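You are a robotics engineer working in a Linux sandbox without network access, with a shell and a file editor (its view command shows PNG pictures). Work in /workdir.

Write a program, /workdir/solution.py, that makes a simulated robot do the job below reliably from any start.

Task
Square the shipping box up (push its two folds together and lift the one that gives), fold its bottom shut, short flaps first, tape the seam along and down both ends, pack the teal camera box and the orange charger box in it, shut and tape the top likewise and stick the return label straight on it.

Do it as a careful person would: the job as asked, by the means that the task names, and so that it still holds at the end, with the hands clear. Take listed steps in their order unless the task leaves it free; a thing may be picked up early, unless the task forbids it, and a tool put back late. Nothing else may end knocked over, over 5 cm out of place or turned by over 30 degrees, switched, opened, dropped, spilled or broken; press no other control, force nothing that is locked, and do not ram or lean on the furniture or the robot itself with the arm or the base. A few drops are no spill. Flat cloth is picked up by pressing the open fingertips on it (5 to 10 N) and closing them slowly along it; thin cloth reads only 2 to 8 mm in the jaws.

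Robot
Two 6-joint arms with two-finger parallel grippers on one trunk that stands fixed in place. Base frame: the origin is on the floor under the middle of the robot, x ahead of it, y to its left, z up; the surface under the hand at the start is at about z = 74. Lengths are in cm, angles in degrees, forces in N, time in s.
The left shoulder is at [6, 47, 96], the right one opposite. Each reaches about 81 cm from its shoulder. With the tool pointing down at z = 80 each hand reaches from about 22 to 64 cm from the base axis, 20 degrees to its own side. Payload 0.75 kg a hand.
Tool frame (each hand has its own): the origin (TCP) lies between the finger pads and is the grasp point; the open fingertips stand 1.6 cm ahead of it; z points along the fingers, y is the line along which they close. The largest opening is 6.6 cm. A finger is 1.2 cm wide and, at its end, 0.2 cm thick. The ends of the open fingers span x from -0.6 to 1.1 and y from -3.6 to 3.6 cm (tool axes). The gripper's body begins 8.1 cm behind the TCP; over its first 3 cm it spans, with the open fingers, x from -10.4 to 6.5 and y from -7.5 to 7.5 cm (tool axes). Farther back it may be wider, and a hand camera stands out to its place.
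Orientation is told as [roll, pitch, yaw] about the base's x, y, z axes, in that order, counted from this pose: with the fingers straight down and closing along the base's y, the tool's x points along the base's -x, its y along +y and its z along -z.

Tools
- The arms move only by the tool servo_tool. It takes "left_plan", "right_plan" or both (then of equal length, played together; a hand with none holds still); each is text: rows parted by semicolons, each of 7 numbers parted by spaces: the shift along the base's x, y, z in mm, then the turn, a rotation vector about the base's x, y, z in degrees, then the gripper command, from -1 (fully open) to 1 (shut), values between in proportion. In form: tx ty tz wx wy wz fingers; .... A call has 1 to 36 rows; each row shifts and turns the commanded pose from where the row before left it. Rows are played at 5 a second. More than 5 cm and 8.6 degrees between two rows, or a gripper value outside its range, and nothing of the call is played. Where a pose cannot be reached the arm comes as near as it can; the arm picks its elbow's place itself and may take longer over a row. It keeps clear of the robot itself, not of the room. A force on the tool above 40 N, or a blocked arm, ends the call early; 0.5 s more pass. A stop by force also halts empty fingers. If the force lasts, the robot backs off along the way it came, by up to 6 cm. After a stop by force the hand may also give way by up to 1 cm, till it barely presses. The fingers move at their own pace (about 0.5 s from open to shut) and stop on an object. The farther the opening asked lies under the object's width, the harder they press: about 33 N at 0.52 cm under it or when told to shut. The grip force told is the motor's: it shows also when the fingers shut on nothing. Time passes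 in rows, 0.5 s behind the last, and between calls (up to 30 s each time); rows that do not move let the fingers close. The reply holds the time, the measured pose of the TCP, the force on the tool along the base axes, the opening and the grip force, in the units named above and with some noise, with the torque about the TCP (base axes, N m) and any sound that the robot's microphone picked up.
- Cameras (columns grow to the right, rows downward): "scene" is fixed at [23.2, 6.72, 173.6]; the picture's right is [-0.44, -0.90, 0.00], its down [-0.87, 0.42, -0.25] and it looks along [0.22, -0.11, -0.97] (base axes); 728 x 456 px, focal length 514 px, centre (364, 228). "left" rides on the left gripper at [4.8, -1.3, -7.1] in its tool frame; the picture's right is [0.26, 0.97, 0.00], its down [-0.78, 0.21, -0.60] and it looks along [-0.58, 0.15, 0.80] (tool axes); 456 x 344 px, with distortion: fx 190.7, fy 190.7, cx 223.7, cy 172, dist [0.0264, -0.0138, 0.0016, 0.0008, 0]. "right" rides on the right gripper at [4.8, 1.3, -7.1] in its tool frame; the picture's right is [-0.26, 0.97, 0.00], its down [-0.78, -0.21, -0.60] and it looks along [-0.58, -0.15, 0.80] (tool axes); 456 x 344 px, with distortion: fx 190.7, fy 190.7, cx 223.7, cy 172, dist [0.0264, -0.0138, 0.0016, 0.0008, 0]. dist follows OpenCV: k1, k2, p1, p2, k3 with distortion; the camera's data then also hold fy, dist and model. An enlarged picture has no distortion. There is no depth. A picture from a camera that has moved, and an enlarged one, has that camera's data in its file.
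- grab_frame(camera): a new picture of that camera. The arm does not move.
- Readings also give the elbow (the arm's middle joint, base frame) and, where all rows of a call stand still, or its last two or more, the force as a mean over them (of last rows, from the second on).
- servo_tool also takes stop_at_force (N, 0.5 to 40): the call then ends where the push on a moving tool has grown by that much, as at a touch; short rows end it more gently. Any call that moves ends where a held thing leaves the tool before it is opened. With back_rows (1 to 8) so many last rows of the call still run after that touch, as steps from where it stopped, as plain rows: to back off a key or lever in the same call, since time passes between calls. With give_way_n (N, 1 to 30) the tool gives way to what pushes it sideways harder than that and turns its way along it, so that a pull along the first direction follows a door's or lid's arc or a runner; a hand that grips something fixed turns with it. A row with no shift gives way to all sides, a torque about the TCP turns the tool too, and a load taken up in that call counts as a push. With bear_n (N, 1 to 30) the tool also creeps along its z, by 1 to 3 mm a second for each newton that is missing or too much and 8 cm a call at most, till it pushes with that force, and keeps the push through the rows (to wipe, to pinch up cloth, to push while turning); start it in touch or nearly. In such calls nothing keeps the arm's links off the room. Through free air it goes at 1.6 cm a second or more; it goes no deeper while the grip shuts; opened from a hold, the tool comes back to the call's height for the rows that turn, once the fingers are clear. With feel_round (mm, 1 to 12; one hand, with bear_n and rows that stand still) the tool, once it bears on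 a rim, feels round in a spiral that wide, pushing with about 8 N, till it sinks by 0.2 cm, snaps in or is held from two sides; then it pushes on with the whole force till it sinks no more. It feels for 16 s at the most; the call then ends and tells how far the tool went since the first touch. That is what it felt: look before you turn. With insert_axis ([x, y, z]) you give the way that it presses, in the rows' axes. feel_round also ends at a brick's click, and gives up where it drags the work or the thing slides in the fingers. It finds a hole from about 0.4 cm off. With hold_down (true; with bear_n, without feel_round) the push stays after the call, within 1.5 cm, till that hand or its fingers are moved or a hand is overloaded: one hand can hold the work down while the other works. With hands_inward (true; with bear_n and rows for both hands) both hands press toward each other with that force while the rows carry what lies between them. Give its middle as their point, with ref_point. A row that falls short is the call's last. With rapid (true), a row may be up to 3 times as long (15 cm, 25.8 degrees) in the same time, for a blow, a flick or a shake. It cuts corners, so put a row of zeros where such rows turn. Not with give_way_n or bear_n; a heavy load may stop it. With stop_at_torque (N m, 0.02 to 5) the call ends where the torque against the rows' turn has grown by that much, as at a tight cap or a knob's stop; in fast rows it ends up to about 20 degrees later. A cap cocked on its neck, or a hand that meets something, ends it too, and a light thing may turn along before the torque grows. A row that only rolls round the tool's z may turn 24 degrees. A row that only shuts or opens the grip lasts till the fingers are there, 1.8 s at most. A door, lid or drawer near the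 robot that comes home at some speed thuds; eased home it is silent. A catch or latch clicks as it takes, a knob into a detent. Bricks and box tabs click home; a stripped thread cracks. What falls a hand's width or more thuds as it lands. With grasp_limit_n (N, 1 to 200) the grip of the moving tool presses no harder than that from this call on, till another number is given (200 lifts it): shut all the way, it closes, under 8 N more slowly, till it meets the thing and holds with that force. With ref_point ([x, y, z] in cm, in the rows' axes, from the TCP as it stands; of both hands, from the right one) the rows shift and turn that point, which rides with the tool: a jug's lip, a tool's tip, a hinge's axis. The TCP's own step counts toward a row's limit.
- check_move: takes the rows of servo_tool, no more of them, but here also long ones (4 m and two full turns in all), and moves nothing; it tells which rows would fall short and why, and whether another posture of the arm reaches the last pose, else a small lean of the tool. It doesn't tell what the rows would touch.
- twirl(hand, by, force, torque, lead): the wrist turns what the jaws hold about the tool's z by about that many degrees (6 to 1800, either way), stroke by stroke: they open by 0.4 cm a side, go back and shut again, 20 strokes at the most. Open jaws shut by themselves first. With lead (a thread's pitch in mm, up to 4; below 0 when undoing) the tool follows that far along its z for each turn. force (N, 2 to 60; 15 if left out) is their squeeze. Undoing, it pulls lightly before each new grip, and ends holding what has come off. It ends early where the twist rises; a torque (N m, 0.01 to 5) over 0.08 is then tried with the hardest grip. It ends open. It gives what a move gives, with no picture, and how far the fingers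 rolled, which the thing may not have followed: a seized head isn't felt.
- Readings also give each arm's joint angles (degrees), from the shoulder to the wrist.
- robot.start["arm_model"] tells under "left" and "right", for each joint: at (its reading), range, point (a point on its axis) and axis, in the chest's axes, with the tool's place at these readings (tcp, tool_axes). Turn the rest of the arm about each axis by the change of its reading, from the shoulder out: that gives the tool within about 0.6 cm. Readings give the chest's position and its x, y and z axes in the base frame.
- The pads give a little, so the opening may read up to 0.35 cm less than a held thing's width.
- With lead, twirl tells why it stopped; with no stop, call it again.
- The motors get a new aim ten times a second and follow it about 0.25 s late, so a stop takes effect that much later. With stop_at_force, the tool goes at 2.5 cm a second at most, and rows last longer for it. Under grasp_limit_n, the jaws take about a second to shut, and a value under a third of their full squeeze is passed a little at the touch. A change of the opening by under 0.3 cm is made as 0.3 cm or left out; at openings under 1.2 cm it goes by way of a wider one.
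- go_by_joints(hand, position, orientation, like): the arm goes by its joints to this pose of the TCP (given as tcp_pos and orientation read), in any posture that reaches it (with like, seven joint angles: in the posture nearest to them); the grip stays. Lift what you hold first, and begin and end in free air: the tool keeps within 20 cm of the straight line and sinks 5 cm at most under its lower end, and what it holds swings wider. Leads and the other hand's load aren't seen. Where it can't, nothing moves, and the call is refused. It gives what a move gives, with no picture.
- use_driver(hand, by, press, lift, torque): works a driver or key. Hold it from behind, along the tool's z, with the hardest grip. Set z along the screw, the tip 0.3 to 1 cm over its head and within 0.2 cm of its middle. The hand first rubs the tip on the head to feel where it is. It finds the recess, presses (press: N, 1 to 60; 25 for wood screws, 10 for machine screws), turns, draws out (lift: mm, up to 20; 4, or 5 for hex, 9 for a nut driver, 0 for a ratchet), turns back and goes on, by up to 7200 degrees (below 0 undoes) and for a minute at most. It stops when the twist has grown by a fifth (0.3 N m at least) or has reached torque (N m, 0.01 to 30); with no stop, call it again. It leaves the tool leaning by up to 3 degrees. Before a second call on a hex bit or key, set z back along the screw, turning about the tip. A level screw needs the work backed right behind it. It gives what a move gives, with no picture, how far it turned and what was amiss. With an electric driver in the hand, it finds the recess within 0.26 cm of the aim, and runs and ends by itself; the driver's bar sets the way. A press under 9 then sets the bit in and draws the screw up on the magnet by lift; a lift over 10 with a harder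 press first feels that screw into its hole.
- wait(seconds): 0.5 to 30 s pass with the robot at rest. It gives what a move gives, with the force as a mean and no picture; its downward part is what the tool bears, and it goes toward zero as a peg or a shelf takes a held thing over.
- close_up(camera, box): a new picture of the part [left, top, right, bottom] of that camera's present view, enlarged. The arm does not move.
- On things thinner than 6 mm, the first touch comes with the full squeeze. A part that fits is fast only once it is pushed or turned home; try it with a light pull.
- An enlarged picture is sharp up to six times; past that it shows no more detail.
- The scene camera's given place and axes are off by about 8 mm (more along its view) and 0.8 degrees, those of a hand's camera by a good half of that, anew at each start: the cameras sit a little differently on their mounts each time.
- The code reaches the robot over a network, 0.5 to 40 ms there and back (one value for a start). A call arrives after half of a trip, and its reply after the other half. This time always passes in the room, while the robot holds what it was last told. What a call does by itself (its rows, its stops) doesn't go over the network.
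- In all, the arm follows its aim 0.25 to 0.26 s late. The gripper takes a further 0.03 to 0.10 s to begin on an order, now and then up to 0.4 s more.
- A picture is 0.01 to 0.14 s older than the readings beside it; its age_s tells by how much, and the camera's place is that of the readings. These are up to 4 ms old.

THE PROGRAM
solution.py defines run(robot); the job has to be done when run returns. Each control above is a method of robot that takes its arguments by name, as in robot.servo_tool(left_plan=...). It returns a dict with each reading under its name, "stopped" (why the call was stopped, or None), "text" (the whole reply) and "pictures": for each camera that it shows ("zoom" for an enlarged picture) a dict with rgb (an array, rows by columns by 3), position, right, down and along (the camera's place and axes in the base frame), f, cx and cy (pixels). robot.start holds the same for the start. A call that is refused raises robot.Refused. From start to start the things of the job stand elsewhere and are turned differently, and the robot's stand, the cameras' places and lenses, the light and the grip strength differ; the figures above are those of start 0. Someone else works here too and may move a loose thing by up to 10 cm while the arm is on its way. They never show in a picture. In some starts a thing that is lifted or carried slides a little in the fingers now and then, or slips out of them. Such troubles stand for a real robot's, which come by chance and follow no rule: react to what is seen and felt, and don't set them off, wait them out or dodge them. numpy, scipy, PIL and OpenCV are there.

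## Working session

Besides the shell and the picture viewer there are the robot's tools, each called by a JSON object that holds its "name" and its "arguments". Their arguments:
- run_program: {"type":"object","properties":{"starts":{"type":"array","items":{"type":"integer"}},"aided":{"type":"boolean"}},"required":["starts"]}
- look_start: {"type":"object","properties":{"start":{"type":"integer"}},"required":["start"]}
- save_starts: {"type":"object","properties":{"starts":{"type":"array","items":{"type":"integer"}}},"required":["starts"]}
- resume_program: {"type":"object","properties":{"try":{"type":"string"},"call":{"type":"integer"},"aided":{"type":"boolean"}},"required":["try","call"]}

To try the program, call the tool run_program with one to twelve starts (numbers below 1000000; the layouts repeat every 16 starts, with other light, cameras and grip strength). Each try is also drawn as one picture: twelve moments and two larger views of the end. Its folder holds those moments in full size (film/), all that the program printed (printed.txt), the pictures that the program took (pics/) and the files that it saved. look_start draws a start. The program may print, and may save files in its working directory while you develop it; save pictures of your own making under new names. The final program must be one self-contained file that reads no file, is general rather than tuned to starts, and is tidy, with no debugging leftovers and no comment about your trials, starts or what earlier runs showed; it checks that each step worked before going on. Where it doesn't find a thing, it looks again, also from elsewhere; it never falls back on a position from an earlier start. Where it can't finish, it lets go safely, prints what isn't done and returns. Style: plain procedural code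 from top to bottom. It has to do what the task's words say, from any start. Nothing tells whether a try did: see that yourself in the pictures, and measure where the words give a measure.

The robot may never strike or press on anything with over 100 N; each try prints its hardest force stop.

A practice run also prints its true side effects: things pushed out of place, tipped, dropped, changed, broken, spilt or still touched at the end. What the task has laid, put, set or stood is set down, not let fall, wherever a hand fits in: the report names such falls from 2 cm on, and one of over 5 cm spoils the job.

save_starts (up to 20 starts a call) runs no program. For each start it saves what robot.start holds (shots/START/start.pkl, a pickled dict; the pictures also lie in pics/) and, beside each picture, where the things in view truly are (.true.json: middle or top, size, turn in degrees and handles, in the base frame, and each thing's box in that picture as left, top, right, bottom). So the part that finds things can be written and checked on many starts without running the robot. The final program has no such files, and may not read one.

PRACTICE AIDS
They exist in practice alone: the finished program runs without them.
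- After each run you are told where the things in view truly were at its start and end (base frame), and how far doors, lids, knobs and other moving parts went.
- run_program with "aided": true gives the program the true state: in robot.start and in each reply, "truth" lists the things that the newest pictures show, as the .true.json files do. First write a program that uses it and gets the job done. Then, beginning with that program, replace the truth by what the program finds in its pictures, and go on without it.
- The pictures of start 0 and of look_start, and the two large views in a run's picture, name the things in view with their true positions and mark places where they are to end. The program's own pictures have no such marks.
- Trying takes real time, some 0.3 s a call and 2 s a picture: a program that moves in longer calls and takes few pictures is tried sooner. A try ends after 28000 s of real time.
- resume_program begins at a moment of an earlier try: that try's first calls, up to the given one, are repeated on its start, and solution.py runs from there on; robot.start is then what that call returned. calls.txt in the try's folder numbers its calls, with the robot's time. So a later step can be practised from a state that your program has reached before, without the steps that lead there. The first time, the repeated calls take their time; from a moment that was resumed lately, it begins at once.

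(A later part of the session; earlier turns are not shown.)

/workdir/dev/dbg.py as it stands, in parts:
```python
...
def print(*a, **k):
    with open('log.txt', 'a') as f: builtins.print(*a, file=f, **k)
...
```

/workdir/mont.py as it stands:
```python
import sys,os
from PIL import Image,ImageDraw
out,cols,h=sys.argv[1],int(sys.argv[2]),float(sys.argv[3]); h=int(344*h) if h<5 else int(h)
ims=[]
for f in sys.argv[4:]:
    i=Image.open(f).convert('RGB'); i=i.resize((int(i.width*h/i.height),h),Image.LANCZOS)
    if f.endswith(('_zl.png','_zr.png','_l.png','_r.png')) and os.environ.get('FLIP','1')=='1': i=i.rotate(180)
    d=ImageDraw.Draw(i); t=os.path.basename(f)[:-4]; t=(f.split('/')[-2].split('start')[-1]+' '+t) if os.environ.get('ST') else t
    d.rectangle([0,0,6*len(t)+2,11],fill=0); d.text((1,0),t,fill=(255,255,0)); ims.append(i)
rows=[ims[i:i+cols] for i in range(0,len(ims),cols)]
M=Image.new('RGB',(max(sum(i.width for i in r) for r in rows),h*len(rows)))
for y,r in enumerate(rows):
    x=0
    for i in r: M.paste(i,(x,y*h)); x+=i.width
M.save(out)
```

```bash
cd /workdir && cat dev/see.py && cat tt && cat s
```

```text
BOX, TEAL, ORANGE, LABEL, GUN = 'shipping box', 'teal camera box', 'orange charger box', 'return label', 'tape gun'
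CAMERAS = ('scene', *HANDS)
SIZES = {TEAL: (11.5, 5, 4.2), ORANGE: (9, 5, 3.4)}
RADIUS = {BOX: 22, TEAL: 13, ORANGE: 13, LABEL: 14, GUN: 20}
ENOUGH = {BOX: .17, TEAL: .22, ORANGE: .22, LABEL: .22, GUN: .2}      # how clearly a thing's edges have to show
FOOTPRINTS = {LABEL: [((2.9, 0), (5.3, 5.9), 0), (0, (5.7, 3.8), 0)], GUN: [((3.7, -1.1), 0, 5.4)]}    # middle, half size, round rim


# ---------------------------------------------------------------- where the things are

def shape_of(name):
    if name == BOX:
        return box_shape(**S['box'])
    if name in SIZES:
        length, width, height = S['size'][name]
        return shaped(slab((-length / 2, length / 2), (-width / 2, width / 2), (0, height)))
    return label_feeder() if name == LABEL else tape_gun()


def frame(name=BOX):
    """A thing's place on the table, its own level x axis, and the level axis to the right of that."""
    c, yaw = S['at'][name]
    return c, heading(yaw), heading(yaw - 90)


def middle_of(name):
    c, u, _ = frame(name)
    if name != BOX:
        return c + 4 * Z
    return c + .8 * S['box']['rim'] * Z if S['box']['rim'] else c + 8 * (Z * sin(S['box']['wall']) - u * cos(S['box']['wall']))


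def apart(points, name):
    """How far these points are from a thing's footprint; below zero inside it."""
    c, u, v = frame(name)
    gaps = []
    for middle, half, rim in FOOTPRINTS.get(name) or [(0, np.array(S['size'][name][:2]) / 2, 0)]:
        beyond = np.abs((points - c) @ np.column_stack([u, v]) - middle) - half
        gaps.append(np.linalg.norm(np.maximum(beyond, 0), axis=-1) + np.minimum(beyond.max(-1), 0) - rim)
    return np.min(gaps, axis=0)


def table_shade(shot):
    if 'shade' not in shot:
        seen = colours(shot, np.array([44, 0, S['table']]) + grid(45, 1.5))
        wood = seen[np.abs(seen[:, 1] - .4) < .2]
        shot['shade'] = np.median(wood, axis=0) if len(wood) else np.array([5, .38, 0])
    return shot['shade']


def coloured(name, shots):
    """A test that tells at which places the top of a small box would show its colour, or the white of glare."""
    def test(places):
        tops = places[:, None] + grid(1.4, 1.4) + S['size'][name][2] * Z
        votes = np.zeros(len(places), bool)
        for shot in shots:
            light, red, _ = np.moveaxis(colours(shot, tops) - table_shade(shot), -1, 0)
            votes |= (red < -.4 if name == TEAL else (red > .15) | (red > -.45) & (light > .2)).sum(1) >= 3
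        others = [other for other in (LABEL, TEAL, ORANGE) if other != name and other in S['found']]
        return votes & np.all([places[:, 0] < S['foot'](places[:, 1])] + [apart(places, other) > 1.5 for other in others], axis=0)
    return test


def read_walls(shots, c, yaw):
    """Set the walls' angle that suits the pictures best; gives the box's place with it."""
    slides = np.arange(-5, 5.1, .25)[:, None] * heading(yaw)
    angles = [a for a in S['box']['wall'] + np.arange(-20, 20.1, 2) if a > 2]
    fits = np.array([sum(match(shots, shape, c, yaw, level, slides)[0] for level in (1, 2))
                     for a in angles for shape in [box_shape(**dict(S['box'], wall=a))]])
    i, j = np.unravel_index(fits.argmax(), fits.shape)
    S['box']['wall'] = angles[i]
    return c + slides[j]


def read_flap(shots, c, yaw, k):
    """Set the angle of a flap that suits best what the box's other edges leave unexplained."""
    box = S['box']
    faces = box_faces(**box)
    others = faces[:4 + k] + faces[5 + k:]
    shots = [without(shot, shaped(faces, others), c, yaw) for shot in shots]

    def fit(flaps):
        faces = box_faces(**dict(box, flaps=flaps))
        shape = shaped(faces, faces[4 + k:5 + k])
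        likely = 3 * np.exp(-((flaps[k] - box['flaps'][k]) / 20) ** 2)
        return likely + sum(match(shots, shape, c, yaw, level)[2][0] for level in (1, 2))
    box['flaps'] = max(((*box['flaps'][:k], a, *box['flaps'][k + 1:]) for a in range(-111, 150 if k % 2 else 105, 3)), key=fit)


def tape_shows(shots, c, yaw):
    """Tell whether a strip of tape lies flat along the seam."""
    found = [locate(shots, tape_strip(S['box']['rim'] + up), c, yaw, 1.5, 5) for up in (-.2, .15, .5)]
    return any(clear > .36 and abs((at - c) @ heading(yaw - 90)) < 2 for at, _, clear, _ in found)


def find(name, shots, reach, turns, flaps=None):
    """Look for a thing in these pictures, near where it should be; tells whether it shows clearly.

    With flaps, the angles of the box's walls and of these of its flaps are read, too."""
    before = dict(S['box'])
    for wall in (before['wall'], *((65, 115) if before['rim'] else (5, 40, 80)))[:1 if flaps is None else 9]:
        S['box'] = dict(before, wall=wall)
        c, yaw, clear, seen = locate(shots, shape_of(name), *S['at'][name], reach, turns, coloured(name, shots) if name in SIZES else None)
        if flaps is not None:
            for _ in range(2):
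                c, yaw, *_ = locate(shots, shape_of(name), read_walls(shots, c, yaw), yaw, 1, 4)
            S['taped'] = min(before['flaps'][::2]) > 20 and tape_shows(shots, c, yaw)
            for k in flaps:
                if S['taped']:
                    S['box']['flaps'] = CLOSED
                elif k % 2 == 0 or max(S['box']['flaps'][::2]) < 35:
                    read_flap(shots, c, yaw, k)
            c, yaw, clear, seen = locate(shots, shape_of(name), c, yaw, 1, 2)
        if clear > ENOUGH[name] and seen * len(shots) > .55:
            S['at'][name] = c, yaw
            S['found'].add(name)
            return True
    S['box'] = before
    return False


def views(point, radius, cameras, free):
    """Ever more pictures of a place: by these cameras, by the others, then by the free hands from other places."""
    shots = []
    for k, group in enumerate((cameras, [camera for camera in CAMERAS if camera not in cameras], ('scene', *free), ('scene', *free))):
        for hand in free * (k > 1):
            peer(hand, point, (HOME, INWARD)[k - 2])
        if set(group) & set(free):
            call('wait', seconds=.5)
        shots += filter(None, [look(camera, point, radius + 4 * k) for camera in group])
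        if group and shots:
            yield shots


def see(name, cameras=('scene',), free=(), reach=11.5, turns=25, flaps=None):
    """Find a thing anew; those of the cameras that ride on free hands are first turned toward it."""
    point = middle_of(name)
    for hand in free:
        if hand in cameras:
            peer(hand, point)
    for k, shots in enumerate(views(point, RADIUS[name], cameras, free)):
        if find(name, shots, reach + (8 if name in SIZES else 2) * k, min(turns * (1 + k), max(turns, 90)), flaps):
            return frame(name)
    raise Amiss('the %s is not to be seen' % name)


def see_box(free=HANDS):
    """Find the box and how its walls and flaps stand; the flap that a hand is holding down is taken to be shut."""
    flaps = (2,) if not S['box']['rim'] else (0, 2, 1, 3) if free == HANDS else (0,)
    return see(BOX, ('scene', *free), free, flaps=flaps)


def still_there(name, *cameras):
    """Make sure that a thing has not been moved while the arms were on their way."""
    c, yaw = S['at'][name]
    shots = list(filter(None, [look(camera, middle_of(name), RADIUS[name]) for camera in cameras or ('scene',)]))
    if shots:
        here, _, clear, seen = locate(shots, shape_of(name), c, yaw, 1.5, 4)
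        if clear > ENOUGH[name] and np.linalg.norm(here - c) < (1.3 if name == BOX else .7) or seen * len(shots) < .4:
            return
        if name in SIZES or find(name, shots, 11.5, 25) and np.linalg.norm(S['at'][name][0] - c) > 1.3:
            raise Amiss('the %s has been moved' % name)
        S['at'][name] = c, yaw


def table_edge(shots, c, out):
    """How far along this direction from the base axis the table is seen to reach, from c on."""
    offsets = np.arange(2, 45, .3)
    points = c + offsets[:, None, None] * out + np.arange(-20, 20.1)[:, None] * np.cross(out, Z)
    woody = np.hstack([np.exp(-(((colours(shot, points) - table_shade(shot)) / [.7, .14, .1]) ** 2).sum(-1)) for shot in shots])
    last = np.cumsum(np.nansum(woody - .3, axis=1) - .1).argmax()
    step = np.nansum(woody[:-4] - woody[4:], axis=1) * (np.abs(offsets[2:-2] - offsets[last]) < 6)
    return c @ out + offsets[step.argmax() + 2 if step.max() > 10 else last]


def survey():
    """Learn the cameras' and the arms' errors, and find the table, the flat box, the small boxes and the label."""
    earlier = calibrate()
    plane = np.linalg.lstsq(S['leaflet'] * [0, 1, 1] + X, S['leaflet'][:, 0], rcond=None)[0]
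    S.update(table=74., found=set(), size=dict(SIZES), box=dict(rim=None, wall=3.2, flaps=FLAT),
             foot=np.poly1d([plane[1], plane[0] + 74 * plane[2]]))
    left, middle = np.array([46, 18, 74.]), np.array([45, -11, 74.])
    S['at'] = {BOX: (middle, 90), LABEL: (left + 12 * X, 0), TEAL: (left - 5 * X, 0), ORANGE: (left - 7 * X, 0),
               GUN: (np.array([47, -51, 74.]), 10)}
    peer('left', left)
    peer('right', middle)
    call('wait', seconds=.5)
    shots = list(filter(None, [look(*view) for view in (('scene', left, 27), ('left', left, 29), ('scene', middle, 27), ('right', middle, 29))]))
    for name, reach, turns in ((BOX, 18, 35), (LABEL, 20, 40), (TEAL, 24, 90), (ORANGE, 24, 90)):
        if not find(name, shots, reach, turns):
            see(name, CAMERAS, HANDS, reach, turns)
    S['near'], S['far left'] = -table_edge(shots, np.array([40, 0, 74.]), -X), table_edge(shots, left + 6 * X, Y)
    nudges = (grid(.45, .15)[:, None] + np.arange(-1.3, 1.31, .1)[:, None] * Z).reshape(-1, 3)
    best = {name: nudges[match(shots + earlier, shape_of(name), *S['at'][name], 2, nudges)[2].argmax()] for name in S['found']}
    S['table'] += np.median([nudge[2] for nudge in best.values()])
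    for name, (c, yaw) in S['at'].items():
        S['at'][name] = np.append((c + best.get(name, 0))[:2], S['table']), yaw


def follow(name, *cameras):
    """Take up a small shift of a thing that the hands are working on, if the pictures show it."""
    shots = list(filter(None, [look(camera, middle_of(name), RADIUS[name]) for camera in cameras]))
    if shots:
        find(name, shots, 3, 6)
    return frame(name)


def label_waits():
    """Tell whether the white label shows on its dark feeder."""
    c, u, _ = frame(LABEL)
    for shots in views(middle_of(LABEL), RADIUS[LABEL], ('scene',), ()):
        lights = np.concatenate([colours(shot, c + 2 * u + 7.5 * Z + grid(3, .5))[:, 0] - table_shade(shot)[0] for shot in shots])
        if np.isfinite(lights).sum() > 15:
            return np.nanmedian(lights) > -.4
    return None


def label_on_box():
    """By how many degrees the label is seen to lie askew on the box; None where it doesn't show there."""
    c, u, v = frame()
    middle, sheet = c - 4.2 * v, shaped([], slab((-5.7, 5.7), (-3.8, 3.8), (0, S['box']['rim'] + .2))[:1])
    for shots in views(middle_of(BOX), RADIUS[BOX], CAMERAS, HANDS):
        at, yaw, clear, _ = locate(shots, sheet, middle, bearing(u), 5, 35)
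        if clear > ENOUGH[LABEL] + .1:
            return abs(yaw - bearing(u))
    return None
#!/usr/bin/env python3
"""tt RUN k : roller trace of the k-th tape_seam, in the box's axes (s, lateral, z)"""
import sys,json
exec(open('/workdir/dev/st.py').read())
d=sorted(glob.glob(f'/workdir/runs/{sys.argv[1]}*'))[0]; st,D=pickle.load(open(d+f'/state_tape_seam{sys.argv[2]}.pkl','rb')); S.update(st)
c,m,v=frame(); rim=S['box']['rim']+.2; B=np.array([m,v,Z]); f=lambda v,n=1:' '.join(f'{x:.{n}f}' for x in v); lo,hi=(list(map(int,sys.argv[3:]))+[0,99][len(sys.argv)-3:])
w0=None; lastx=''
for l in open(d+'/data.jsonl'):
    j=json.loads(l)
    if j['n']<=D['n']: continue
    if 'tape_seam' not in j['by']: break
    r=S['now']=j['r']; pos,axes=pose('right'); gp,ga=map(np.array,j['goal']['right']); w0=w0 or r['right_width']
    if not lo<=j['n']-D['n']<=hi: continue
    T={t['name']:t for t in r.get('truth',[])}; t=T.get('shipping box'); x=f"{f(t['centre'])} y{t['yaw']:.0f} t{t['tilt']}" if t else ''
    g=T.get('red tape gun'); G=f(B@(np.array(g['centre'])-c-rim*Z)) if g else ''
    print(j['n']-D['n'],'goal',f(B@(gp+ga@NOSE-c-rim*Z)),'|at',f(B@(pos+axes@NOSE-c-rim*Z)),'|F',f(B@r['right_contact_force'],0),'tz %.2f'%(axes.T@r['right_wrist_torque'])[2],'w',r['right_width'],'|G',G,r.get('heard') or '',x if x!=lastx else ''); lastx=x
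#!/bin/bash
# s RUN [n] : short logs
P="/workdir/runs/$1*"; [ -d /workdir/runs/$1 ] && P=/workdir/runs/${1%/}; for d in $P; do echo "== $(basename $d)"; cat $d/log.txt $d/printed.txt | grep -vE "room|^\[[0-9]{2}\] saw|saw (teal|orange|return).* [0-9]+ q=0.[3-9]|^File|^mark|^real|^table" | sed 's/shipping //; s/ tilt=/ t/; s/ yaw=/ y/; s/ w[KR]=[0-9]*//g; s/(the readings.*//' | cut -c1-${3:-135} | tail -${2:-12}; done
```

```bash
cd /workdir && ./s 116_start5 60 150 | tail -42; ./tt 116_start5 4 | cut -c1-150
```

```text
[518] >> heard: snap @ tape/tape_seam/tape_seam:1757
[519] tape True [(3, 0), (10, 0), (2, 1)] grip 33
[532] saw slr 43.9 -10.4 179 q=0.23/0.97 w92 f90 90 90 90 | T c=43.9 -18.9 87.1 y-1 t90 bF=90 bK=90 bL=90 bR=91 tL=-0 wL=92
MARK turn_upright 532 t=1048
[557] saw slr 40.6 -8.2 178 q=0.35/0.99 w90 f0 0 6 0 | T c=40.1 -16.5 79.2 y179 t90 bF=90 tK=7 tL=-0 wL=92
MARK open_top 557 t=1110
[579] saw slr 40.7 1.3 180 q=0.36/0.94 w88 f-27 0 -27 0 | T c=40.2 -7.1 79.2 y180 t90 tF=-27 tK=-27 tL=-0
MARK pack_teal 579 t=1166
[610] saw slr 40.8 1.3 181 q=0.35/0.97 w88 f-27 0 -27 0 | T c=40.4 -7.1 79.2 y-180 t90 tF=-27 tK=-27 tL=-0
MARK pack_orange 613 t=1218
[645] saw slr 40.8 1.3 180 q=0.34/0.97 w88 f-27 0 -27 0 | T c=40.4 -7.1 79.2 y-180 t90 tF=-27 tK=-27
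[648] saw orange slr 41.5 0.4 91 q=0.23/1.00  | T 41.7 0.3 76.3 y-89.0 t4
MARK seal_top 648 t=1271
[666] saw slr 43.8 -11.2 174 q=0.37/0.97 w88 f-27 0 -27 0 | T c=42.5 -19.5 79.2 y174 t90 bF=90 bR=90 tF=-27 tK=-27 wL=92
[697] saw s 43.6 -10.9 175 q=0.32/0.67 w88 f90 90 90 90 | T c=42.3 -19.2 79.2 y174 t90 bF=90 bK=90 bL=90 tF=90 tK=85 tL=92 tR=90 wL=92
[704] saw sr 43.6 -11.0 175 q=0.32/0.77 w88 f81 90 90 90 | T c=42.3 -19.2 79.2 y174 t90 bF=90 bK=90 bL=90 tF=90 tK=85 tL=92 tR=90 wL=92
[708] saw tape sr 48.1 -43.0 -11 q=0.43/0.97  | T 48.1 -43.2 76.9 y-12.0 t0
[741] >> heard: snap, rip @ tape/tape_seam/tape_seam:1757
[742] >> heard: snap, rip @ tape/tape_seam/tape_seam:1757
[765] >> heard: snap, rip @ tape/tape_seam/tape_seam:1757
[767] >> heard: snap @ tape/tape_seam/tape_seam:1757
[768] tape False [(5, 2), (11, 0), (3, 2)] grip 33
[775] >> heard: snap, rip @ tape/tape_seam/tape_seam:1757
[797] >> heard: snap, rip @ tape/tape_seam/tape_seam:1757
[800] >> heard: snap @ tape/tape_seam/tape_seam:1757
[801] tape False [(4, 1), (11, 0), (3, 2)] grip 33
[814] saw slr 43.5 -10.7 174 q=0.22/1.00 w88 f90 90 90 90 | T c=42.2 -19.2 79.2 y174 t90 bF=90 tF=90 tK=90 tL=91 tR=90 wL=92
Trouble: the tape has not run all the way
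[818] saw slr 43.5 -10.8 174 q=0.22/1.00 w88 f90 90 90 90 | T c=42.2 -19.2 79.2 y174 t90 bF=90 tF=90 tK=90 tL=91 tR=90 wL=92
[830] saw s 43.4 -10.9 175 q=0.23/0.66 w88 f90 90 90 90 | T c=42.2 -19.2 79.2 y174 t90 bF=90 bK=90 bL=90 tF=90 tK=90 tL=91 tR=90 wL=92
[837] saw sr 43.4 -11.2 174 q=0.23/0.80 w88 f90 90 90 90 | T c=42.2 -19.2 79.2 y174 t90 bF=90 bK=90 bL=90 tF=90 tK=90 tL=91 tR=90 wL=92
[841] saw tape sr 50.4 -42.8 -13 q=0.43/0.96  | T 50.3 -43.0 76.9 y-13.0 t0
[880] >> heard: snap, rip @ tape/tape_seam/tape_seam:1757
[882] >> heard: snap @ tape/tape_seam/tape_seam:1757
[883] tape True [(3, 0), (11, 0), (3, 2)] grip 33
[896] saw slr 43.5 -10.7 175 q=0.21/1.00 w88 f90 90 90 90 | T c=42.2 -19.2 79.2 y174 t90 bF=90 tF=90 tK=90 tL=91 tR=90 wL=92
MARK put_label 896 t=1819
[901] label_waits True q=0.48
[913] label_waits False q=0.46
[939] saw slr 43.5 -10.8 174 q=0.27/1.00 w88 f90 90 90 90 | T c=42.2 -19.2 79.2 y174 t90 bF=90 tF=90 tK=90 tL=91 tR=90 wL=92
[943] label_on_box 0.0 q=0.56
MARK end 943 t=1947
1 goal -14.8 -0.0 -3.7 |at -15.0 0.3 -2.6 |F 13 -6 -1 tz 0.09 w 2.16 |G -16.6 1.0 12.0  
2 goal -14.3 -0.0 -3.7 |at -14.4 0.1 -3.6 |F -14 6 -9 tz 0.17 w 2.16 |G -16.2 0.9 11.0  
3 goal -13.2 -0.1 -3.7 |at -13.1 0.0 -4.0 |F -15 7 -10 tz 0.12 w 2.16 |G -15.0 0.8 10.6  
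4 goal -12.7 -0.1 -3.7 |at -12.2 -0.1 -4.0 |F -18 7 -10 tz -0.55 w 2.16 |G -14.6 0.8 10.6  
5 goal -11.4 -0.0 -3.7 |at -11.7 -0.0 -3.9 |F -12 4 -11 tz -0.79 w 2.18 |G -14.6 0.8 10.6  
6 goal -10.1 -0.0 -3.7 |at -10.7 -0.1 -3.9 |F -13 3 -11 tz -0.88 w 2.26 |G -14.6 0.8 10.6  
7 goal -8.9 -0.0 -3.5 |at -9.7 -0.1 -3.7 |F -14 4 -10 tz -1.00 w 2.3 |G -14.7 0.8 10.6  
8 goal -7.6 -0.0 -3.3 |at -8.7 -0.1 -3.5 |F -3 -1 -8 tz -1.07 w 2.4 |G -14.8 0.8 10.6  
9 goal -14.3 0.1 -3.7 |at -14.8 0.2 -2.7 |F 13 -5 -1 tz 0.17 w 2.16 |G -16.7 1.0 11.7  
10 goal -14.3 -1.4 -3.7 |at -14.1 -1.3 -3.9 |F -16 8 -10 tz 0.24 w 2.16 |G -16.3 -0.4 10.3  
11 goal -13.2 -1.5 -3.7 |at -13.1 -1.3 -4.0 |F -16 7 -11 tz 0.16 w 2.16 |G -15.3 -0.4 10.3  
12 goal -12.7 -1.5 -3.7 |at -12.0 -1.3 -4.1 |F -18 6 -10 tz -0.59 w 2.16 |G -14.4 -0.3 10.2  
13 goal -11.4 -1.6 -3.7 |at -11.5 -1.5 -4.0 |F -8 3 -9 tz -0.81 w 2.18 |G -14.5 -0.6 10.2  
14 goal -10.1 -1.6 -3.7 |at -10.4 -1.6 -3.9 |F -10 1 -10 tz -0.92 w 2.26 |G -14.5 -0.6 10.2  
15 goal -8.9 -1.5 -3.5 |at -9.5 -1.6 -3.7 |F -3 -2 -9 tz -0.95 w 2.33 |G -14.7 -0.6 10.2  
16 goal -7.6 -1.5 -3.3 |at -8.6 -1.6 -3.4 |F -4 0 -9 tz -1.01 w 2.38 |G -14.8 -0.6 10.3  
17 goal -14.3 -1.3 -3.7 |at -14.6 -1.1 -2.8 |F 13 -6 -2 tz 0.21 w 2.16 |G -16.6 -0.3 11.1  
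18 goal -14.3 1.4 -3.7 |at -14.6 1.7 -2.7 |F 13 -6 -2 tz 0.09 w 2.16 |G -16.6 2.4 11.2  
19 goal -13.2 1.3 -3.7 |at -13.1 1.4 -4.0 |F -12 6 -9 tz 0.14 w 2.16 |G -15.4 2.3 9.8  
20 goal -12.7 1.2 -3.7 |at -12.0 1.4 -4.2 |F -18 6 -9 tz -0.56 w 2.16 |G -14.6 2.3 9.6  
21 goal -11.4 1.2 -3.7 |at -11.5 1.4 -4.1 |F -19 7 -11 tz -0.79 w 2.18 |G -14.6 2.3 9.7 rip 
22 goal -10.3 1.2 -5.2 |at -10.8 1.3 -4.6 |F 3 -3 -1 tz -0.84 w 2.23 |G -14.6 2.2 9.2 snap, rip 
23 goal -9.9 1.2 -3.0 |at -10.5 1.1 -3.5 |F -8 1 -12 tz -0.79 w 2.26 |G -14.8 2.2 10.2 snap, rip 
24 goal -9.6 1.4 -1.1 |at -10.3 1.2 -1.5 |F -8 1 -12 tz -0.81 w 2.28 |G -14.9 2.2 12.1 rip 
25 goal -9.2 1.5 0.3 |at -10.0 1.3 -0.1 |F -8 2 -12 tz -0.86 w 2.28 |G -15.0 2.2 13.5 rip 
26 goal -12.7 1.6 0.4 |at -11.8 1.9 0.2 |F -3 2 -11 tz 0.01 w 2.16 |G -14.6 2.9 13.8  
27 goal -8.3 1.3 3.6 |at -8.2 1.4 3.4 |F -16 7 -8 tz 0.17 w 2.16 |G -10.5 2.5 17.1  
28 goal -8.3 1.3 2.0 |at -8.3 1.5 2.3 |F -1 0 6 tz 0.08 w 2.16 |G -10.4 2.4 16.1 rip 
29 goal -5.5 1.3 2.0 |at -6.6 1.2 2.3 |F -11 4 3 tz -0.22 w 2.16 |G -8.3 2.1 16.1  
30 goal -5.5 1.3 2.0 |at -6.5 1.3 2.3 |F -7 4 1 tz -0.19 w 2.16 |G -8.3 2.1 16.1  
31 goal -2.0 1.3 2.0 |at -3.0 1.3 2.3 |F -8 4 2 tz -0.37 w 2.16 |G -3.3 2.2 16.1 rip, rip 
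32 goal 2.0 1.4 2.0 |at 1.4 1.3 2.2 |F -7 4 -0 tz -0.43 w 2.16 |G 2.8 2.2 16.0 rip, rip, rip 
33 goal 6.0 1.4 2.0 |at 5.8 1.4 2.1 |F -7 4 -1 tz -0.55 w 2.16 |G 9.8 2.4 15.3 rip, rip 
34 goal 9.5 1.4 2.0 |at 9.6 1.3 1.8 |F -4 5 -1 tz -0.53 w 2.16 |G 16.3 2.3 13.8 rip, rip 
35 goal 10.1 1.4 2.0 |at 10.2 1.4 1.8 |F -6 6 -5 tz -0.47 w 2.16 |G 17.0 2.3 13.8  
36 goal 10.7 1.4 2.0 |at 10.8 1.4 1.8 |F -5 5 -6 tz -0.47 w 2.16 |G 17.5 2.4 13.8  
37 goal 11.3 1.4 2.0 |at 11.4 1.3 1.8 |F -5 5 -6 tz -0.52 w 2.16 |G 18.1 2.3 13.8 rip 
38 goal 11.9 1.5 2.0 |at 12.4 1.5 1.7 |F -2 5 -5 tz -0.37 w 2.16 |G 19.2 2.5 13.7  
39 goal 12.5 1.4 2.0 |at 14.0 1.0 0.3 |F -3 5 -7 tz 0.34 w 2.16 |G 19.8 2.2 12.6  
40 goal 13.2 1.6 -1.5 |at 13.7 2.2 -1.2 |F 3 -6 1 tz 0.42 w 2.16 |G 21.0 2.9 10.4  
41 goal 12.7 1.2 -1.8 |at 12.9 1.7 -1.3 |F 3 1 3 tz 0.94 w 2.23 |G 20.5 2.5 9.7  
42 goal 11.8 1.1 -0.9 |at 12.2 1.6 -0.6 |F 4 3 0 tz 1.00 w 2.28 |G 20.5 2.4 9.7  
43 goal 11.0 1.0 0.1 |at 11.6 1.5 0.0 |F 2 6 -6 tz 1.07 w 2.35 |G 20.4 2.3 9.6  
44 goal 10.2 1.0 1.1 |at 11.1 1.4 0.7 |F 2 5 -13 tz 1.26 w 2.45 |G 20.4 2.3 9.5 rip 
45 goal 9.6 0.9 0.4 |at 10.6 1.3 -0.0 |F 3 1 3 tz 1.25 w 2.52 |G 20.4 2.3 8.0 rip 
46 goal 9.4 1.0 -0.9 |at 10.4 1.5 -1.4 |F 6 -4 4 tz 1.31 w 2.52 |G 20.4 2.6 6.4 snap, rip 
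47 goal 9.2 0.9 -1.5 |at 10.0 1.5 -1.4 |F 6 -1 -14 tz 1.11 w 2.54 |G 19.4 2.5 7.0  
48 goal 9.0 0.8 -1.8 |at 9.5 1.4 -1.7 |F 3 2 -17 tz 1.03 w 2.57 |G 18.3 2.6 7.4 snap 
49 goal 14.5 0.8 5.0 |at 14.4 1.2 5.6 |F -1 3 -12 tz 0.26 w 2.45 |G 17.5 2.4 17.8  
50 goal -14.8 -0.0 -3.7 |at -14.8 0.3 -2.7 |F 9 -4 -2 tz 0.20 w 2.16 |G -16.9 2.1 10.9  
51 goal -14.3 -0.0 -3.7 |at -14.1 0.0 -3.8 |F -16 6 -9 tz 0.16 w 2.16 |G -16.5 1.8 9.7  
52 goal -13.2 -0.0 -3.7 |at -12.9 -0.0 -4.1 |F -17 7 -12 tz 0.15 w 2.16 |G -15.3 1.9 9.3  
53 goal -12.7 -0.0 -3.7 |at -12.0 0.0 -4.1 |F -19 5 -11 tz -0.54 w 2.16 |G -14.6 1.9 9.3  
54 goal -11.4 -0.0 -3.7 |at -11.5 0.0 -4.0 |F -18 7 -11 tz -0.89 w 2.18 |G -14.6 1.9 9.4 rip 
55 goal -10.3 -0.1 -5.2 |at -10.8 -0.1 -4.6 |F -4 -0 -1 tz -0.90 w 2.23 |G -14.7 1.7 8.7  
56 goal -9.9 -0.0 -3.0 |at -10.4 -0.2 -3.1 |F -13 3 -11 tz -0.74 w 2.26 |G -14.9 1.7 10.1 snap, rip 
57 goal -9.6 0.0 -1.1 |at -10.3 -0.2 -1.6 |F -9 1 -12 tz -0.86 w 2.26 |G -14.9 1.7 11.6 rip 
58 goal -9.2 0.1 0.3 |at -10.0 -0.1 -0.1 |F -9 1 -12 tz -0.82 w 2.28 |G -15.0 1.7 13.0 rip 
59 goal -12.6 0.2 0.4 |at -11.8 0.4 0.0 |F -5 2 -11 tz 0.01 w 2.18 |G -14.7 2.2 13.2  
60 goal -7.9 0.0 3.6 |at -7.8 -0.1 3.4 |F -15 5 -7 tz 0.14 w 2.16 |G -10.2 1.7 16.7  
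61 goal -7.9 0.1 2.0 |at -8.1 0.4 2.8 |F -1 0 9 tz 0.04 w 2.16 |G -10.2 1.8 16.1 rip 
62 goal -5.1 -0.1 2.0 |at -6.4 -0.2 2.8 |F -9 4 3 tz -0.36 w 2.16 |G -8.1 1.4 16.1  
63 goal -2.0 -0.1 2.0 |at -3.3 -0.1 2.7 |F -9 3 3 tz -0.43 w 2.16 |G -3.6 1.4 16.2 rip, rip 
64 goal 2.0 -0.0 2.0 |at 1.1 0.0 2.6 |F -6 3 1 tz -0.54 w 2.16 |G 2.5 1.6 16.0 rip, rip 
65 goal 6.0 -0.0 2.0 |at 5.7 -0.2 2.4 |F -6 5 -1 tz -0.56 w 2.16 |G 9.5 1.5 15.3 rip, rip, rip 
66 goal 9.5 0.1 2.0 |at 9.8 0.0 2.0 |F -4 4 -1 tz -0.49 w 2.16 |G 16.2 1.7 13.8 rip, rip 
67 goal 10.1 0.1 2.0 |at 10.3 -0.1 2.0 |F -6 4 -4 tz -0.56 w 2.16 |G 16.8 1.8 13.7  
68 goal 10.7 0.1 2.0 |at 10.5 -0.1 2.0 |F -5 5 -1 tz -0.62 w 2.16 |G 17.1 1.7 13.7  
69 goal 11.3 0.2 2.0 |at 11.2 -0.0 2.0 |F -3 4 -2 tz -0.58 w 2.16 |G 17.7 1.7 13.7  
70 goal 11.9 0.2 2.0 |at 11.8 -0.0 2.0 |F -5 5 -5 tz -0.56 w 2.16 |G 18.4 1.7 13.7 rip 
71 goal 12.5 0.2 2.0 |at 12.3 0.0 2.0 |F -5 5 -5 tz -0.60 w 2.16 |G 18.8 1.8 13.7  
72 goal 13.1 0.2 2.0 |at 14.7 -0.3 0.3 |F -2 4 -7 tz 0.28 w 2.16 |G 20.3 1.7 12.3  
73 goal 13.2 0.3 -1.5 |at 13.9 1.0 -1.3 |F 5 -5 2 tz 0.61 w 2.16 |G 20.8 2.4 10.0  
74 goal 12.7 -0.1 -1.8 |at 12.8 0.1 -1.4 |F 3 1 2 tz 0.92 w 2.26 |G 20.0 1.7 9.2  
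75 goal 11.8 -0.2 -0.9 |at 12.1 -0.0 -0.8 |F 0 2 -1 tz 1.02 w 2.33 |G 20.0 1.6 9.1  
76 goal 11.0 -0.2 0.1 |at 11.5 -0.1 -0.2 |F 2 2 -4 tz 1.22 w 2.4 |G 20.0 1.6 9.0  
77 goal 10.2 -0.2 1.1 |at 11.0 -0.0 0.5 |F 5 -2 3 tz 1.32 w 2.47 |G 20.0 1.6 8.9 rip 
78 goal 9.6 -0.2 0.4 |at 10.7 0.1 -0.4 |F 5 -3 5 tz 1.32 w 2.52 |G 20.2 1.8 7.3 snap, rip 
79 goal 9.4 -0.2 -0.9 |at 10.5 0.3 -1.7 |F 7 -4 4 tz 1.40 w 2.57 |G 20.1 1.9 5.8 rip 
80 goal 9.2 -0.4 -1.5 |at 9.8 0.2 -1.6 |F 6 1 -16 tz 1.07 w 2.59 |G 19.0 1.9 6.5  
81 goal 9.0 -0.4 -1.8 |at 9.5 0.4 -1.3 |F 7 1 -11 tz 0.87 w 2.62 |G 18.2 1.9 7.3 snap 
82 goal 14.5 -0.6 5.0 |at 14.3 -0.7 5.5 |F -1 3 -13 tz 0.27 w 2.45 |G 17.3 1.1 17.2  
```

```bash
cd /workdir && ls runs/116_start5 | grep -v pkl | tr '\n' ' ' | cut -c1-2500; ls runs/116_start5/film
```

```text
calls.txt data.jsonl film film.png log.txt p0002_zs.png p0006_zl.png p0007_zr.png p0010_zl.png p0011_zr.png p0014_zl.png p0015_zr.png p0018_zl.png p0019_zr.png p0022_zl.png p0023_zr.png p0026_zl.png p0027_zr.png p0034_zs.png p0035_zl.png p0036_zs.png p0037_zr.png p0040_zs.png p0041_zl.png p0048_zs.png p0049_zl.png p0066_zs.png p0067_zl.png p0070_zs.png p0071_zl.png p0076_zs.png p0077_zl.png p0095_zs.png p0096_zl.png p0100_zs.png p0101_zl.png p0102_zr.png p0107_zs.png p0131_zs.png p0132_zr.png p0181_zs.png p0182_zl.png p0183_zr.png p0188_zs.png p0209_zs.png p0210_zl.png p0211_zr.png p0216_zs.png p0243_zs.png p0244_zl.png p0245_zr.png p0251_zs.png p0262_zs.png p0263_zl.png p0264_zr.png p0268_zs.png p0279_zs.png p0280_zl.png p0281_zr.png p0286_zs.png p0300_zs.png p0301_zl.png p0302_zr.png p0308_zs.png p0320_zs.png p0321_zl.png p0322_zr.png p0327_zs.png p0354_zs.png p0360_zs.png p0361_zr.png p0366_zs.png p0367_zr.png p0371_zs.png p0372_zr.png p0451_zs.png p0452_zl.png p0453_zr.png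 p0465_zs.png p0471_zs.png p0472_zr.png p0475_zs.png p0476_zr.png p0480_zs.png p0481_zr.png p0530_zs.png p0531_zl.png p0532_zr.png p0541_zs.png p0555_zs.png p0556_zl.png p0557_zr.png p0566_zs.png p0577_zs.png p0578_zl.png p0579_zr.png p0582_zs.png p0583_zl.png p0588_zs.png p0589_zl.png p0608_zs.png p0609_zl.png p0610_zr.png p0611_zs.png p0612_zl.png p0613_zr.png p0616_zs.png p0617_zl.png p0622_zs.png p0623_zl.png p0643_zs.png p0644_zl.png p0645_zr.png p0646_zs.png p0647_zl.png p0648_zr.png p0653_zs.png p0664_zs.png p0665_zl.png p0666_zr.png p0671_zs.png p0697_zs.png p0703_zs.png p0704_zr.png p0707_zs.png p0708_zr.png p0712_zs.png p0713_zr.png p0812_zs.png p0813_zl.png p0814_zr.png p0816_zs.png p0817_zl.png p0818_zr.png p0830_zs.png p0836_zs.png p0837_zr.png p0840_zs.png p0841_zr.png p0845_zs.png p0846_zr.png p0894_zs.png p0895_zl.png p0896_zr.png p0899_zs.png p0900_zl.png p0901_zs.png p0908_zs.png p0909_zl.png p0913_zs.png p0937_zs.png p0938_zl.png p0939_zr.png p0941_zs.png p0942_zl.png p0943_zr.png pics printed.txt solution.py 
00_0s.png
01_71s.png
02_128s.png
03_198s.png
04_314s.png
05_441s.png
06_706s.png
07_918s.png
08_1133s.png
09_1401s.png
10_1642s.png
11_1949s.png
```

```bash
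cd /workdir && r=runs/116_start5; python3 mont.py pics/m.png 3 0.62 $r/p0451_zs.png $r/p0452_zl.png $r/p0453_zr.png $r/p0530_zs.png $r/p0531_zl.png $r/p0532_zr.png $r/p0812_zs.png $r/p0813_zl.png $r/p0814_zr.png; python3 -c "
from PIL import Image; print(Image.open('pics/m.png').size)"
```

```text
(898, 639)
```

View /workdir/pics/m.png

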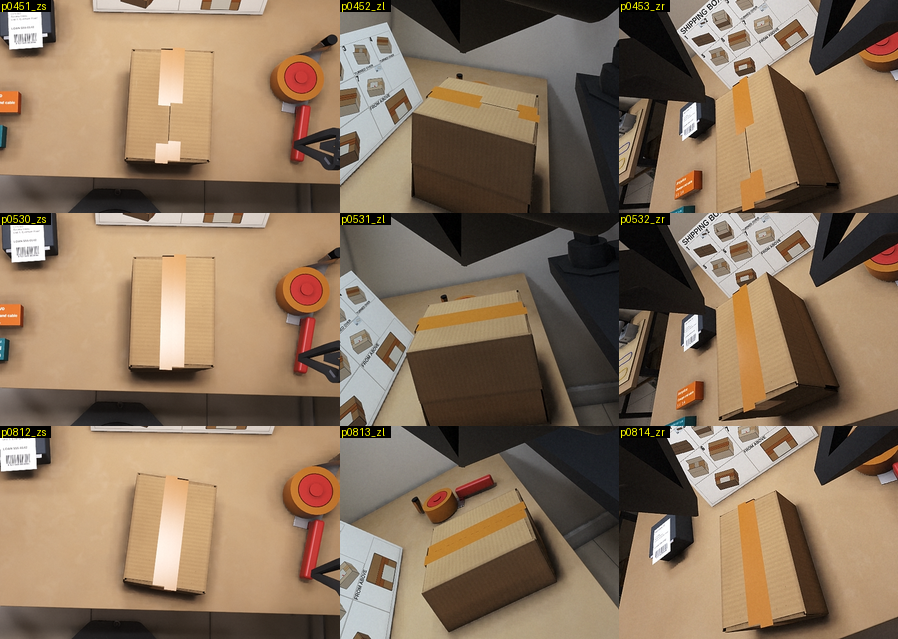

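```bash
cd /workdir && r=runs/116_start5; python3 mont.py pics/m.png 3 1.0 $r/p0532_zr.png $r/p0557_zr.png $r/p0579_zr.png $r/p0666_zr.png $r/p0814_zr.png $r/p0939_zr.png; python3 -c "
from PIL import Image; print(Image.open('pics/m.png').size)"
```

```text
(1356, 688)
```

View /workdir/pics/m.png

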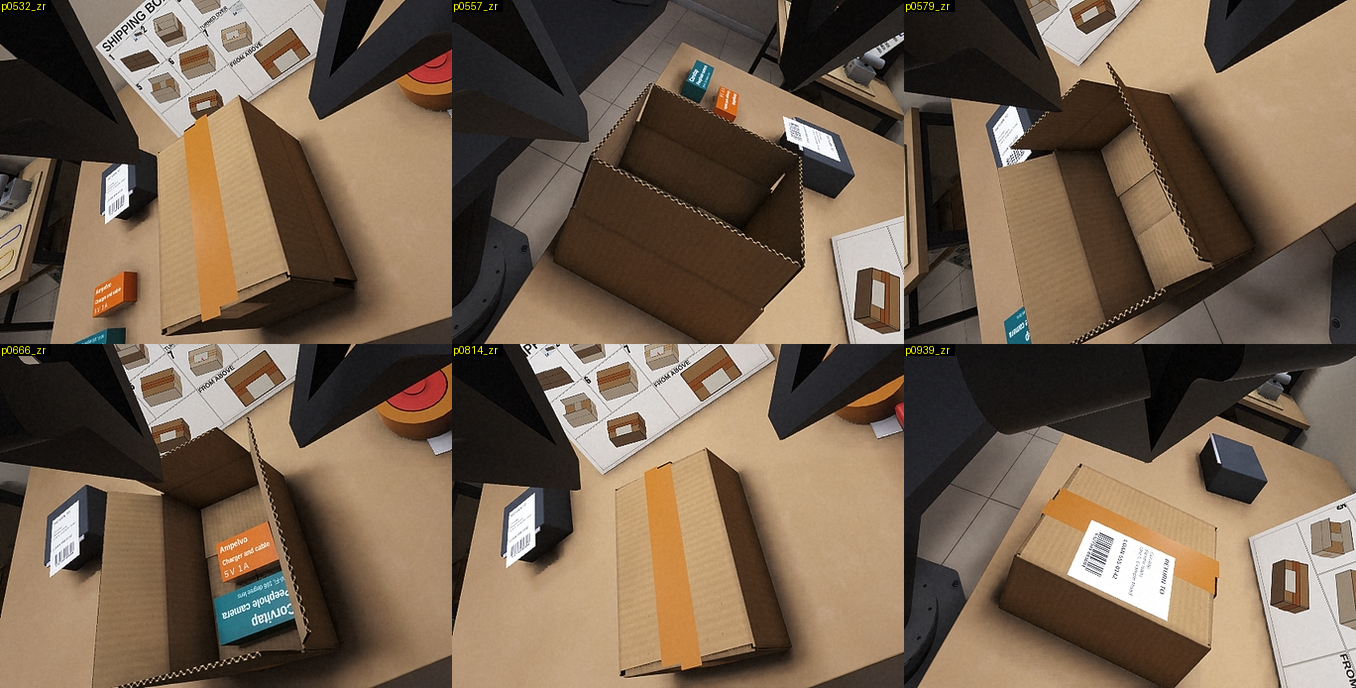

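```bash
cd /workdir && ./s 116_start2 30 150; ./s 116_start24 30 150; ./s 116_start19 22 150
```

```text
== 116_start2
MARK survey 0 t=0
[101] saw slr 47.4 -14.0 105 q=0.33/0.95 w3 f0 0 0 0 | T c=46.9 -13.6 74.2 y-74 t0
MARK loosen_creases 101 t=180
[138] saw slr 42.6 -8.1 96 q=0.32/0.92 w3 f0 0 -3 0 | T c=42.1 -7.8 74.2 y-83 t0
[169] saw sr 42.6 -8.2 96 q=0.31/0.76 w3 f0 0 -3 0 | T c=42.1 -7.8 74.2 y-83 t0 wL=2
[217] saw slr 42.4 -8.3 95 q=0.31/0.93 w12 f0 0 -87 0 | T c=41.9 -7.9 74.2 y-84 t0 bK=-86 bR=-0
MARK square_up 217 t=349
[254] saw slr 40.0 -12.1 95 q=0.30/0.90 w4 f0 0 -87 0 | T c=39.5 -11.8 74.2 y-84 t0 bK=-86 wL=2
[271] >> stopped in row 9 (left hand): the force on the tool passed its limit at 40 N 
Trouble: stopped in row 9 (left hand): the force on the tool passed its limit at 40 N 
[279] saw slr 40.3 -11.7 88 q=0.32/0.90 w4 f0 0 -84 0 | T c=39.8 -11.3 74.2 y-91 t0 bK=-85 bR=1
[314] saw sr 41.3 -8.5 99 q=0.29/0.78 w4 f0 0 -84 0 | T c=40.8 -8.2 74.2 y-81 t0 bK=-85 bR=1 tF=0 wL=2
[347] saw slr 41.2 -8.4 100 q=0.28/0.89 w12 f0 0 -84 0 | T c=40.6 -8.2 74.2 y-80 t0 bK=-86 bR=-1
[384] saw slr 39.8 -11.9 98 q=0.31/0.91 w4 f0 0 -84 0 | T c=39.2 -11.6 74.2 y-82 t0 bK=-86 wL=2
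[403] >> stopped in row 7 (right hand): the arm was blocked (hand on something outside); the commanded pose is now the measured one @ push_folds:1155
Trouble: stopped in row 7 (right hand): the arm was blocked (hand on something outside); the commanded pose is now the measured one
GAVE UP square_up
MARK end 403 t=629
== 116_start24
MARK survey 0 t=0
[130] saw slr 40.6 -21.6 89 q=0.34/0.95 w3 f0 0 -3 0 | T c=41.5 -21.5 74.2 y-90 t0 wL=2
MARK loosen_creases 130 t=252
[167] saw slr 37.0 -5.2 108 q=0.33/0.94 w3 f0 0 -6 0 | T c=37.9 -5.1 74.2 y-71 t0
[197] saw sr 36.8 -5.2 109 q=0.32/0.81 w3 f0 0 3 0 | T c=37.8 -5.1 74.2 y-70 t0 wL=2
[201] >> right hand out of reach, approached as far as the arm can: row 10 (row 10: the arm would meet the robot's body; short by 1.1 cm and 0.0 degre
[223] >> right hand out of reach, approached as far as the arm can: row 6 (row 6: the arm would meet the robot's body; short by 0.7 cm and 1.0 degrees
[225] >> right hand out of reach, approached as far as the arm can: row 1 (row 1: the arm would meet the robot's body; short by 0.3 cm and 0.0 degrees
[229] >> right hand out of reach, approached as far as the arm can: row 1 (row 1: the arm would meet the robot's body; short by 0.3 cm and 0.0 degrees
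[231] >> right hand out of reach, approached as far as the arm can: row 1 (row 1: the arm would meet the robot's body; short by 0.3 cm and 0.0 degrees
[234] >> right hand out of reach, approached as far as the arm can: row 1 (row 1: the arm would meet the robot's body; short by 0.3 cm and 0.0 degrees
[237] >> right hand out of reach, approached as far as the arm can: row 1 (row 1: the arm would meet the robot's body; short by 0.4 cm and 0.0 degrees
Trouble: the hand met nothing
[247] saw slr 37.4 -4.8 112 q=0.31/0.98 w3 f0 0 -87 0 | T c=38.3 -4.8 74.2 y-68 t0 bK=-87 bR=1
[279] saw sr 37.2 -4.5 107 q=0.32/0.82 w3 f0 0 -87 0 | T c=38.2 -4.4 74.2 y-73 t0 bK=-87 bR=1 wL=2
[283] >> right hand out of reach, approached as far as the arm can: row 5 (row 5: the arm would meet the robot's body; short by 0.5 cm and 0.0 degrees
[285] >> right hand out of reach, approached as far as the arm can: row 1 (row 1: the arm would meet the robot's body; short by 0.3 cm and 0.0 degrees
[287] >> right hand out of reach, approached as far as the arm can: row 1 (row 1: the arm would meet the robot's body; short by 0.3 cm and 0.0 degrees
[289] >> right hand out of reach, approached as far as the arm can: row 1 (row 1: the arm would meet the robot's body; short by 0.3 cm and 0.0 degrees
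[291] >> right hand out of reach, approached as far as the arm can: row 1 (row 1: the arm would meet the robot's body; short by 0.4 cm and 0.0 degrees
[294] >> right hand out of reach, approached as far as the arm can: row 1 (row 1: the arm would meet the robot's body; short by 0.3 cm and 0.0 degrees
Trouble: the hand met nothing
GAVE UP loosen_creases
MARK end 299 t=478
== 116_start19
[589] saw sr 43.7 -11.5 175 q=0.27/0.78 w88 f81 90 90 90 | T c=42.6 -18.9 79.2 y175 t90 bF=90 bK=90 bL=90 tF=90 tK=85 tL=90 tR=90 wL=92
[593] saw tape sr 51.0 -45.4 16 q=0.41/1.00  | T 51.1 -44.7 76.9 y16.0 t0
[614] >> heard: snap, rip @ tape/tape_seam/tape_seam:1757
[615] >> heard: snap, rip @ tape/tape_seam/tape_seam:1757
[647] tape False [(5, 2), (12, 0), (1, 0)] grip 20
[648] >> heard: snap @ tape/tape_seam/tape_seam:1757
[687] >> heard: snap @ tape/tape_seam/tape_seam:1757
[698] >> heard: snap @ tape/tape_seam/tape_seam:1757
[711] tape False [(4, 1), (5, 1), (1, 1)] grip 19
[725] saw slr 43.7 -10.4 176 q=0.18/0.99 w88 f90 90 90 90 | T c=42.7 -18.5 79.2 y176 t90 bF=90 tF=90 tK=90 tL=90 tR=90 wL=92
Trouble: the tape has not run all the way
[729] saw slr 43.6 -10.4 177 q=0.18/0.99 w88 f90 90 90 90 | T c=42.7 -18.5 79.2 y176 t90 bF=90 tF=90 tK=90 tL=90 tR=90 wL=92
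[741] saw s 43.6 -11.0 176 q=0.21/0.65 w88 f90 90 90 90 | T c=42.7 -18.5 79.2 y176 t90 bF=90 bK=90 bL=90 tF=90 tK=90 tL=90 tR=90 wL=92
[748] saw sr 43.6 -11.2 176 q=0.20/0.80 w88 f90 90 90 90 | T c=42.7 -18.5 79.2 y176 t90 bF=90 bK=90 bL=90 tF=90 tK=90 tL=90 tR=90 wL=92
[752] saw tape sr 56.6 -44.0 18 q=0.41/1.00  | T 56.7 -43.2 76.9 y17.0 t0
[774] >> heard: snap, rip, snap, rip @ tape/tape_seam/tape_seam:1757
[800] >> heard: snap, rip @ tape/tape_seam/tape_seam:1757
[802] >> heard: snap @ tape/tape_seam/tape_seam:1757
[803] tape False [(5, 2), (12, 0), (4, 2)] grip 20
Trouble: the tape does not take
GAVE UP seal_top
MARK end 853 t=1721
```

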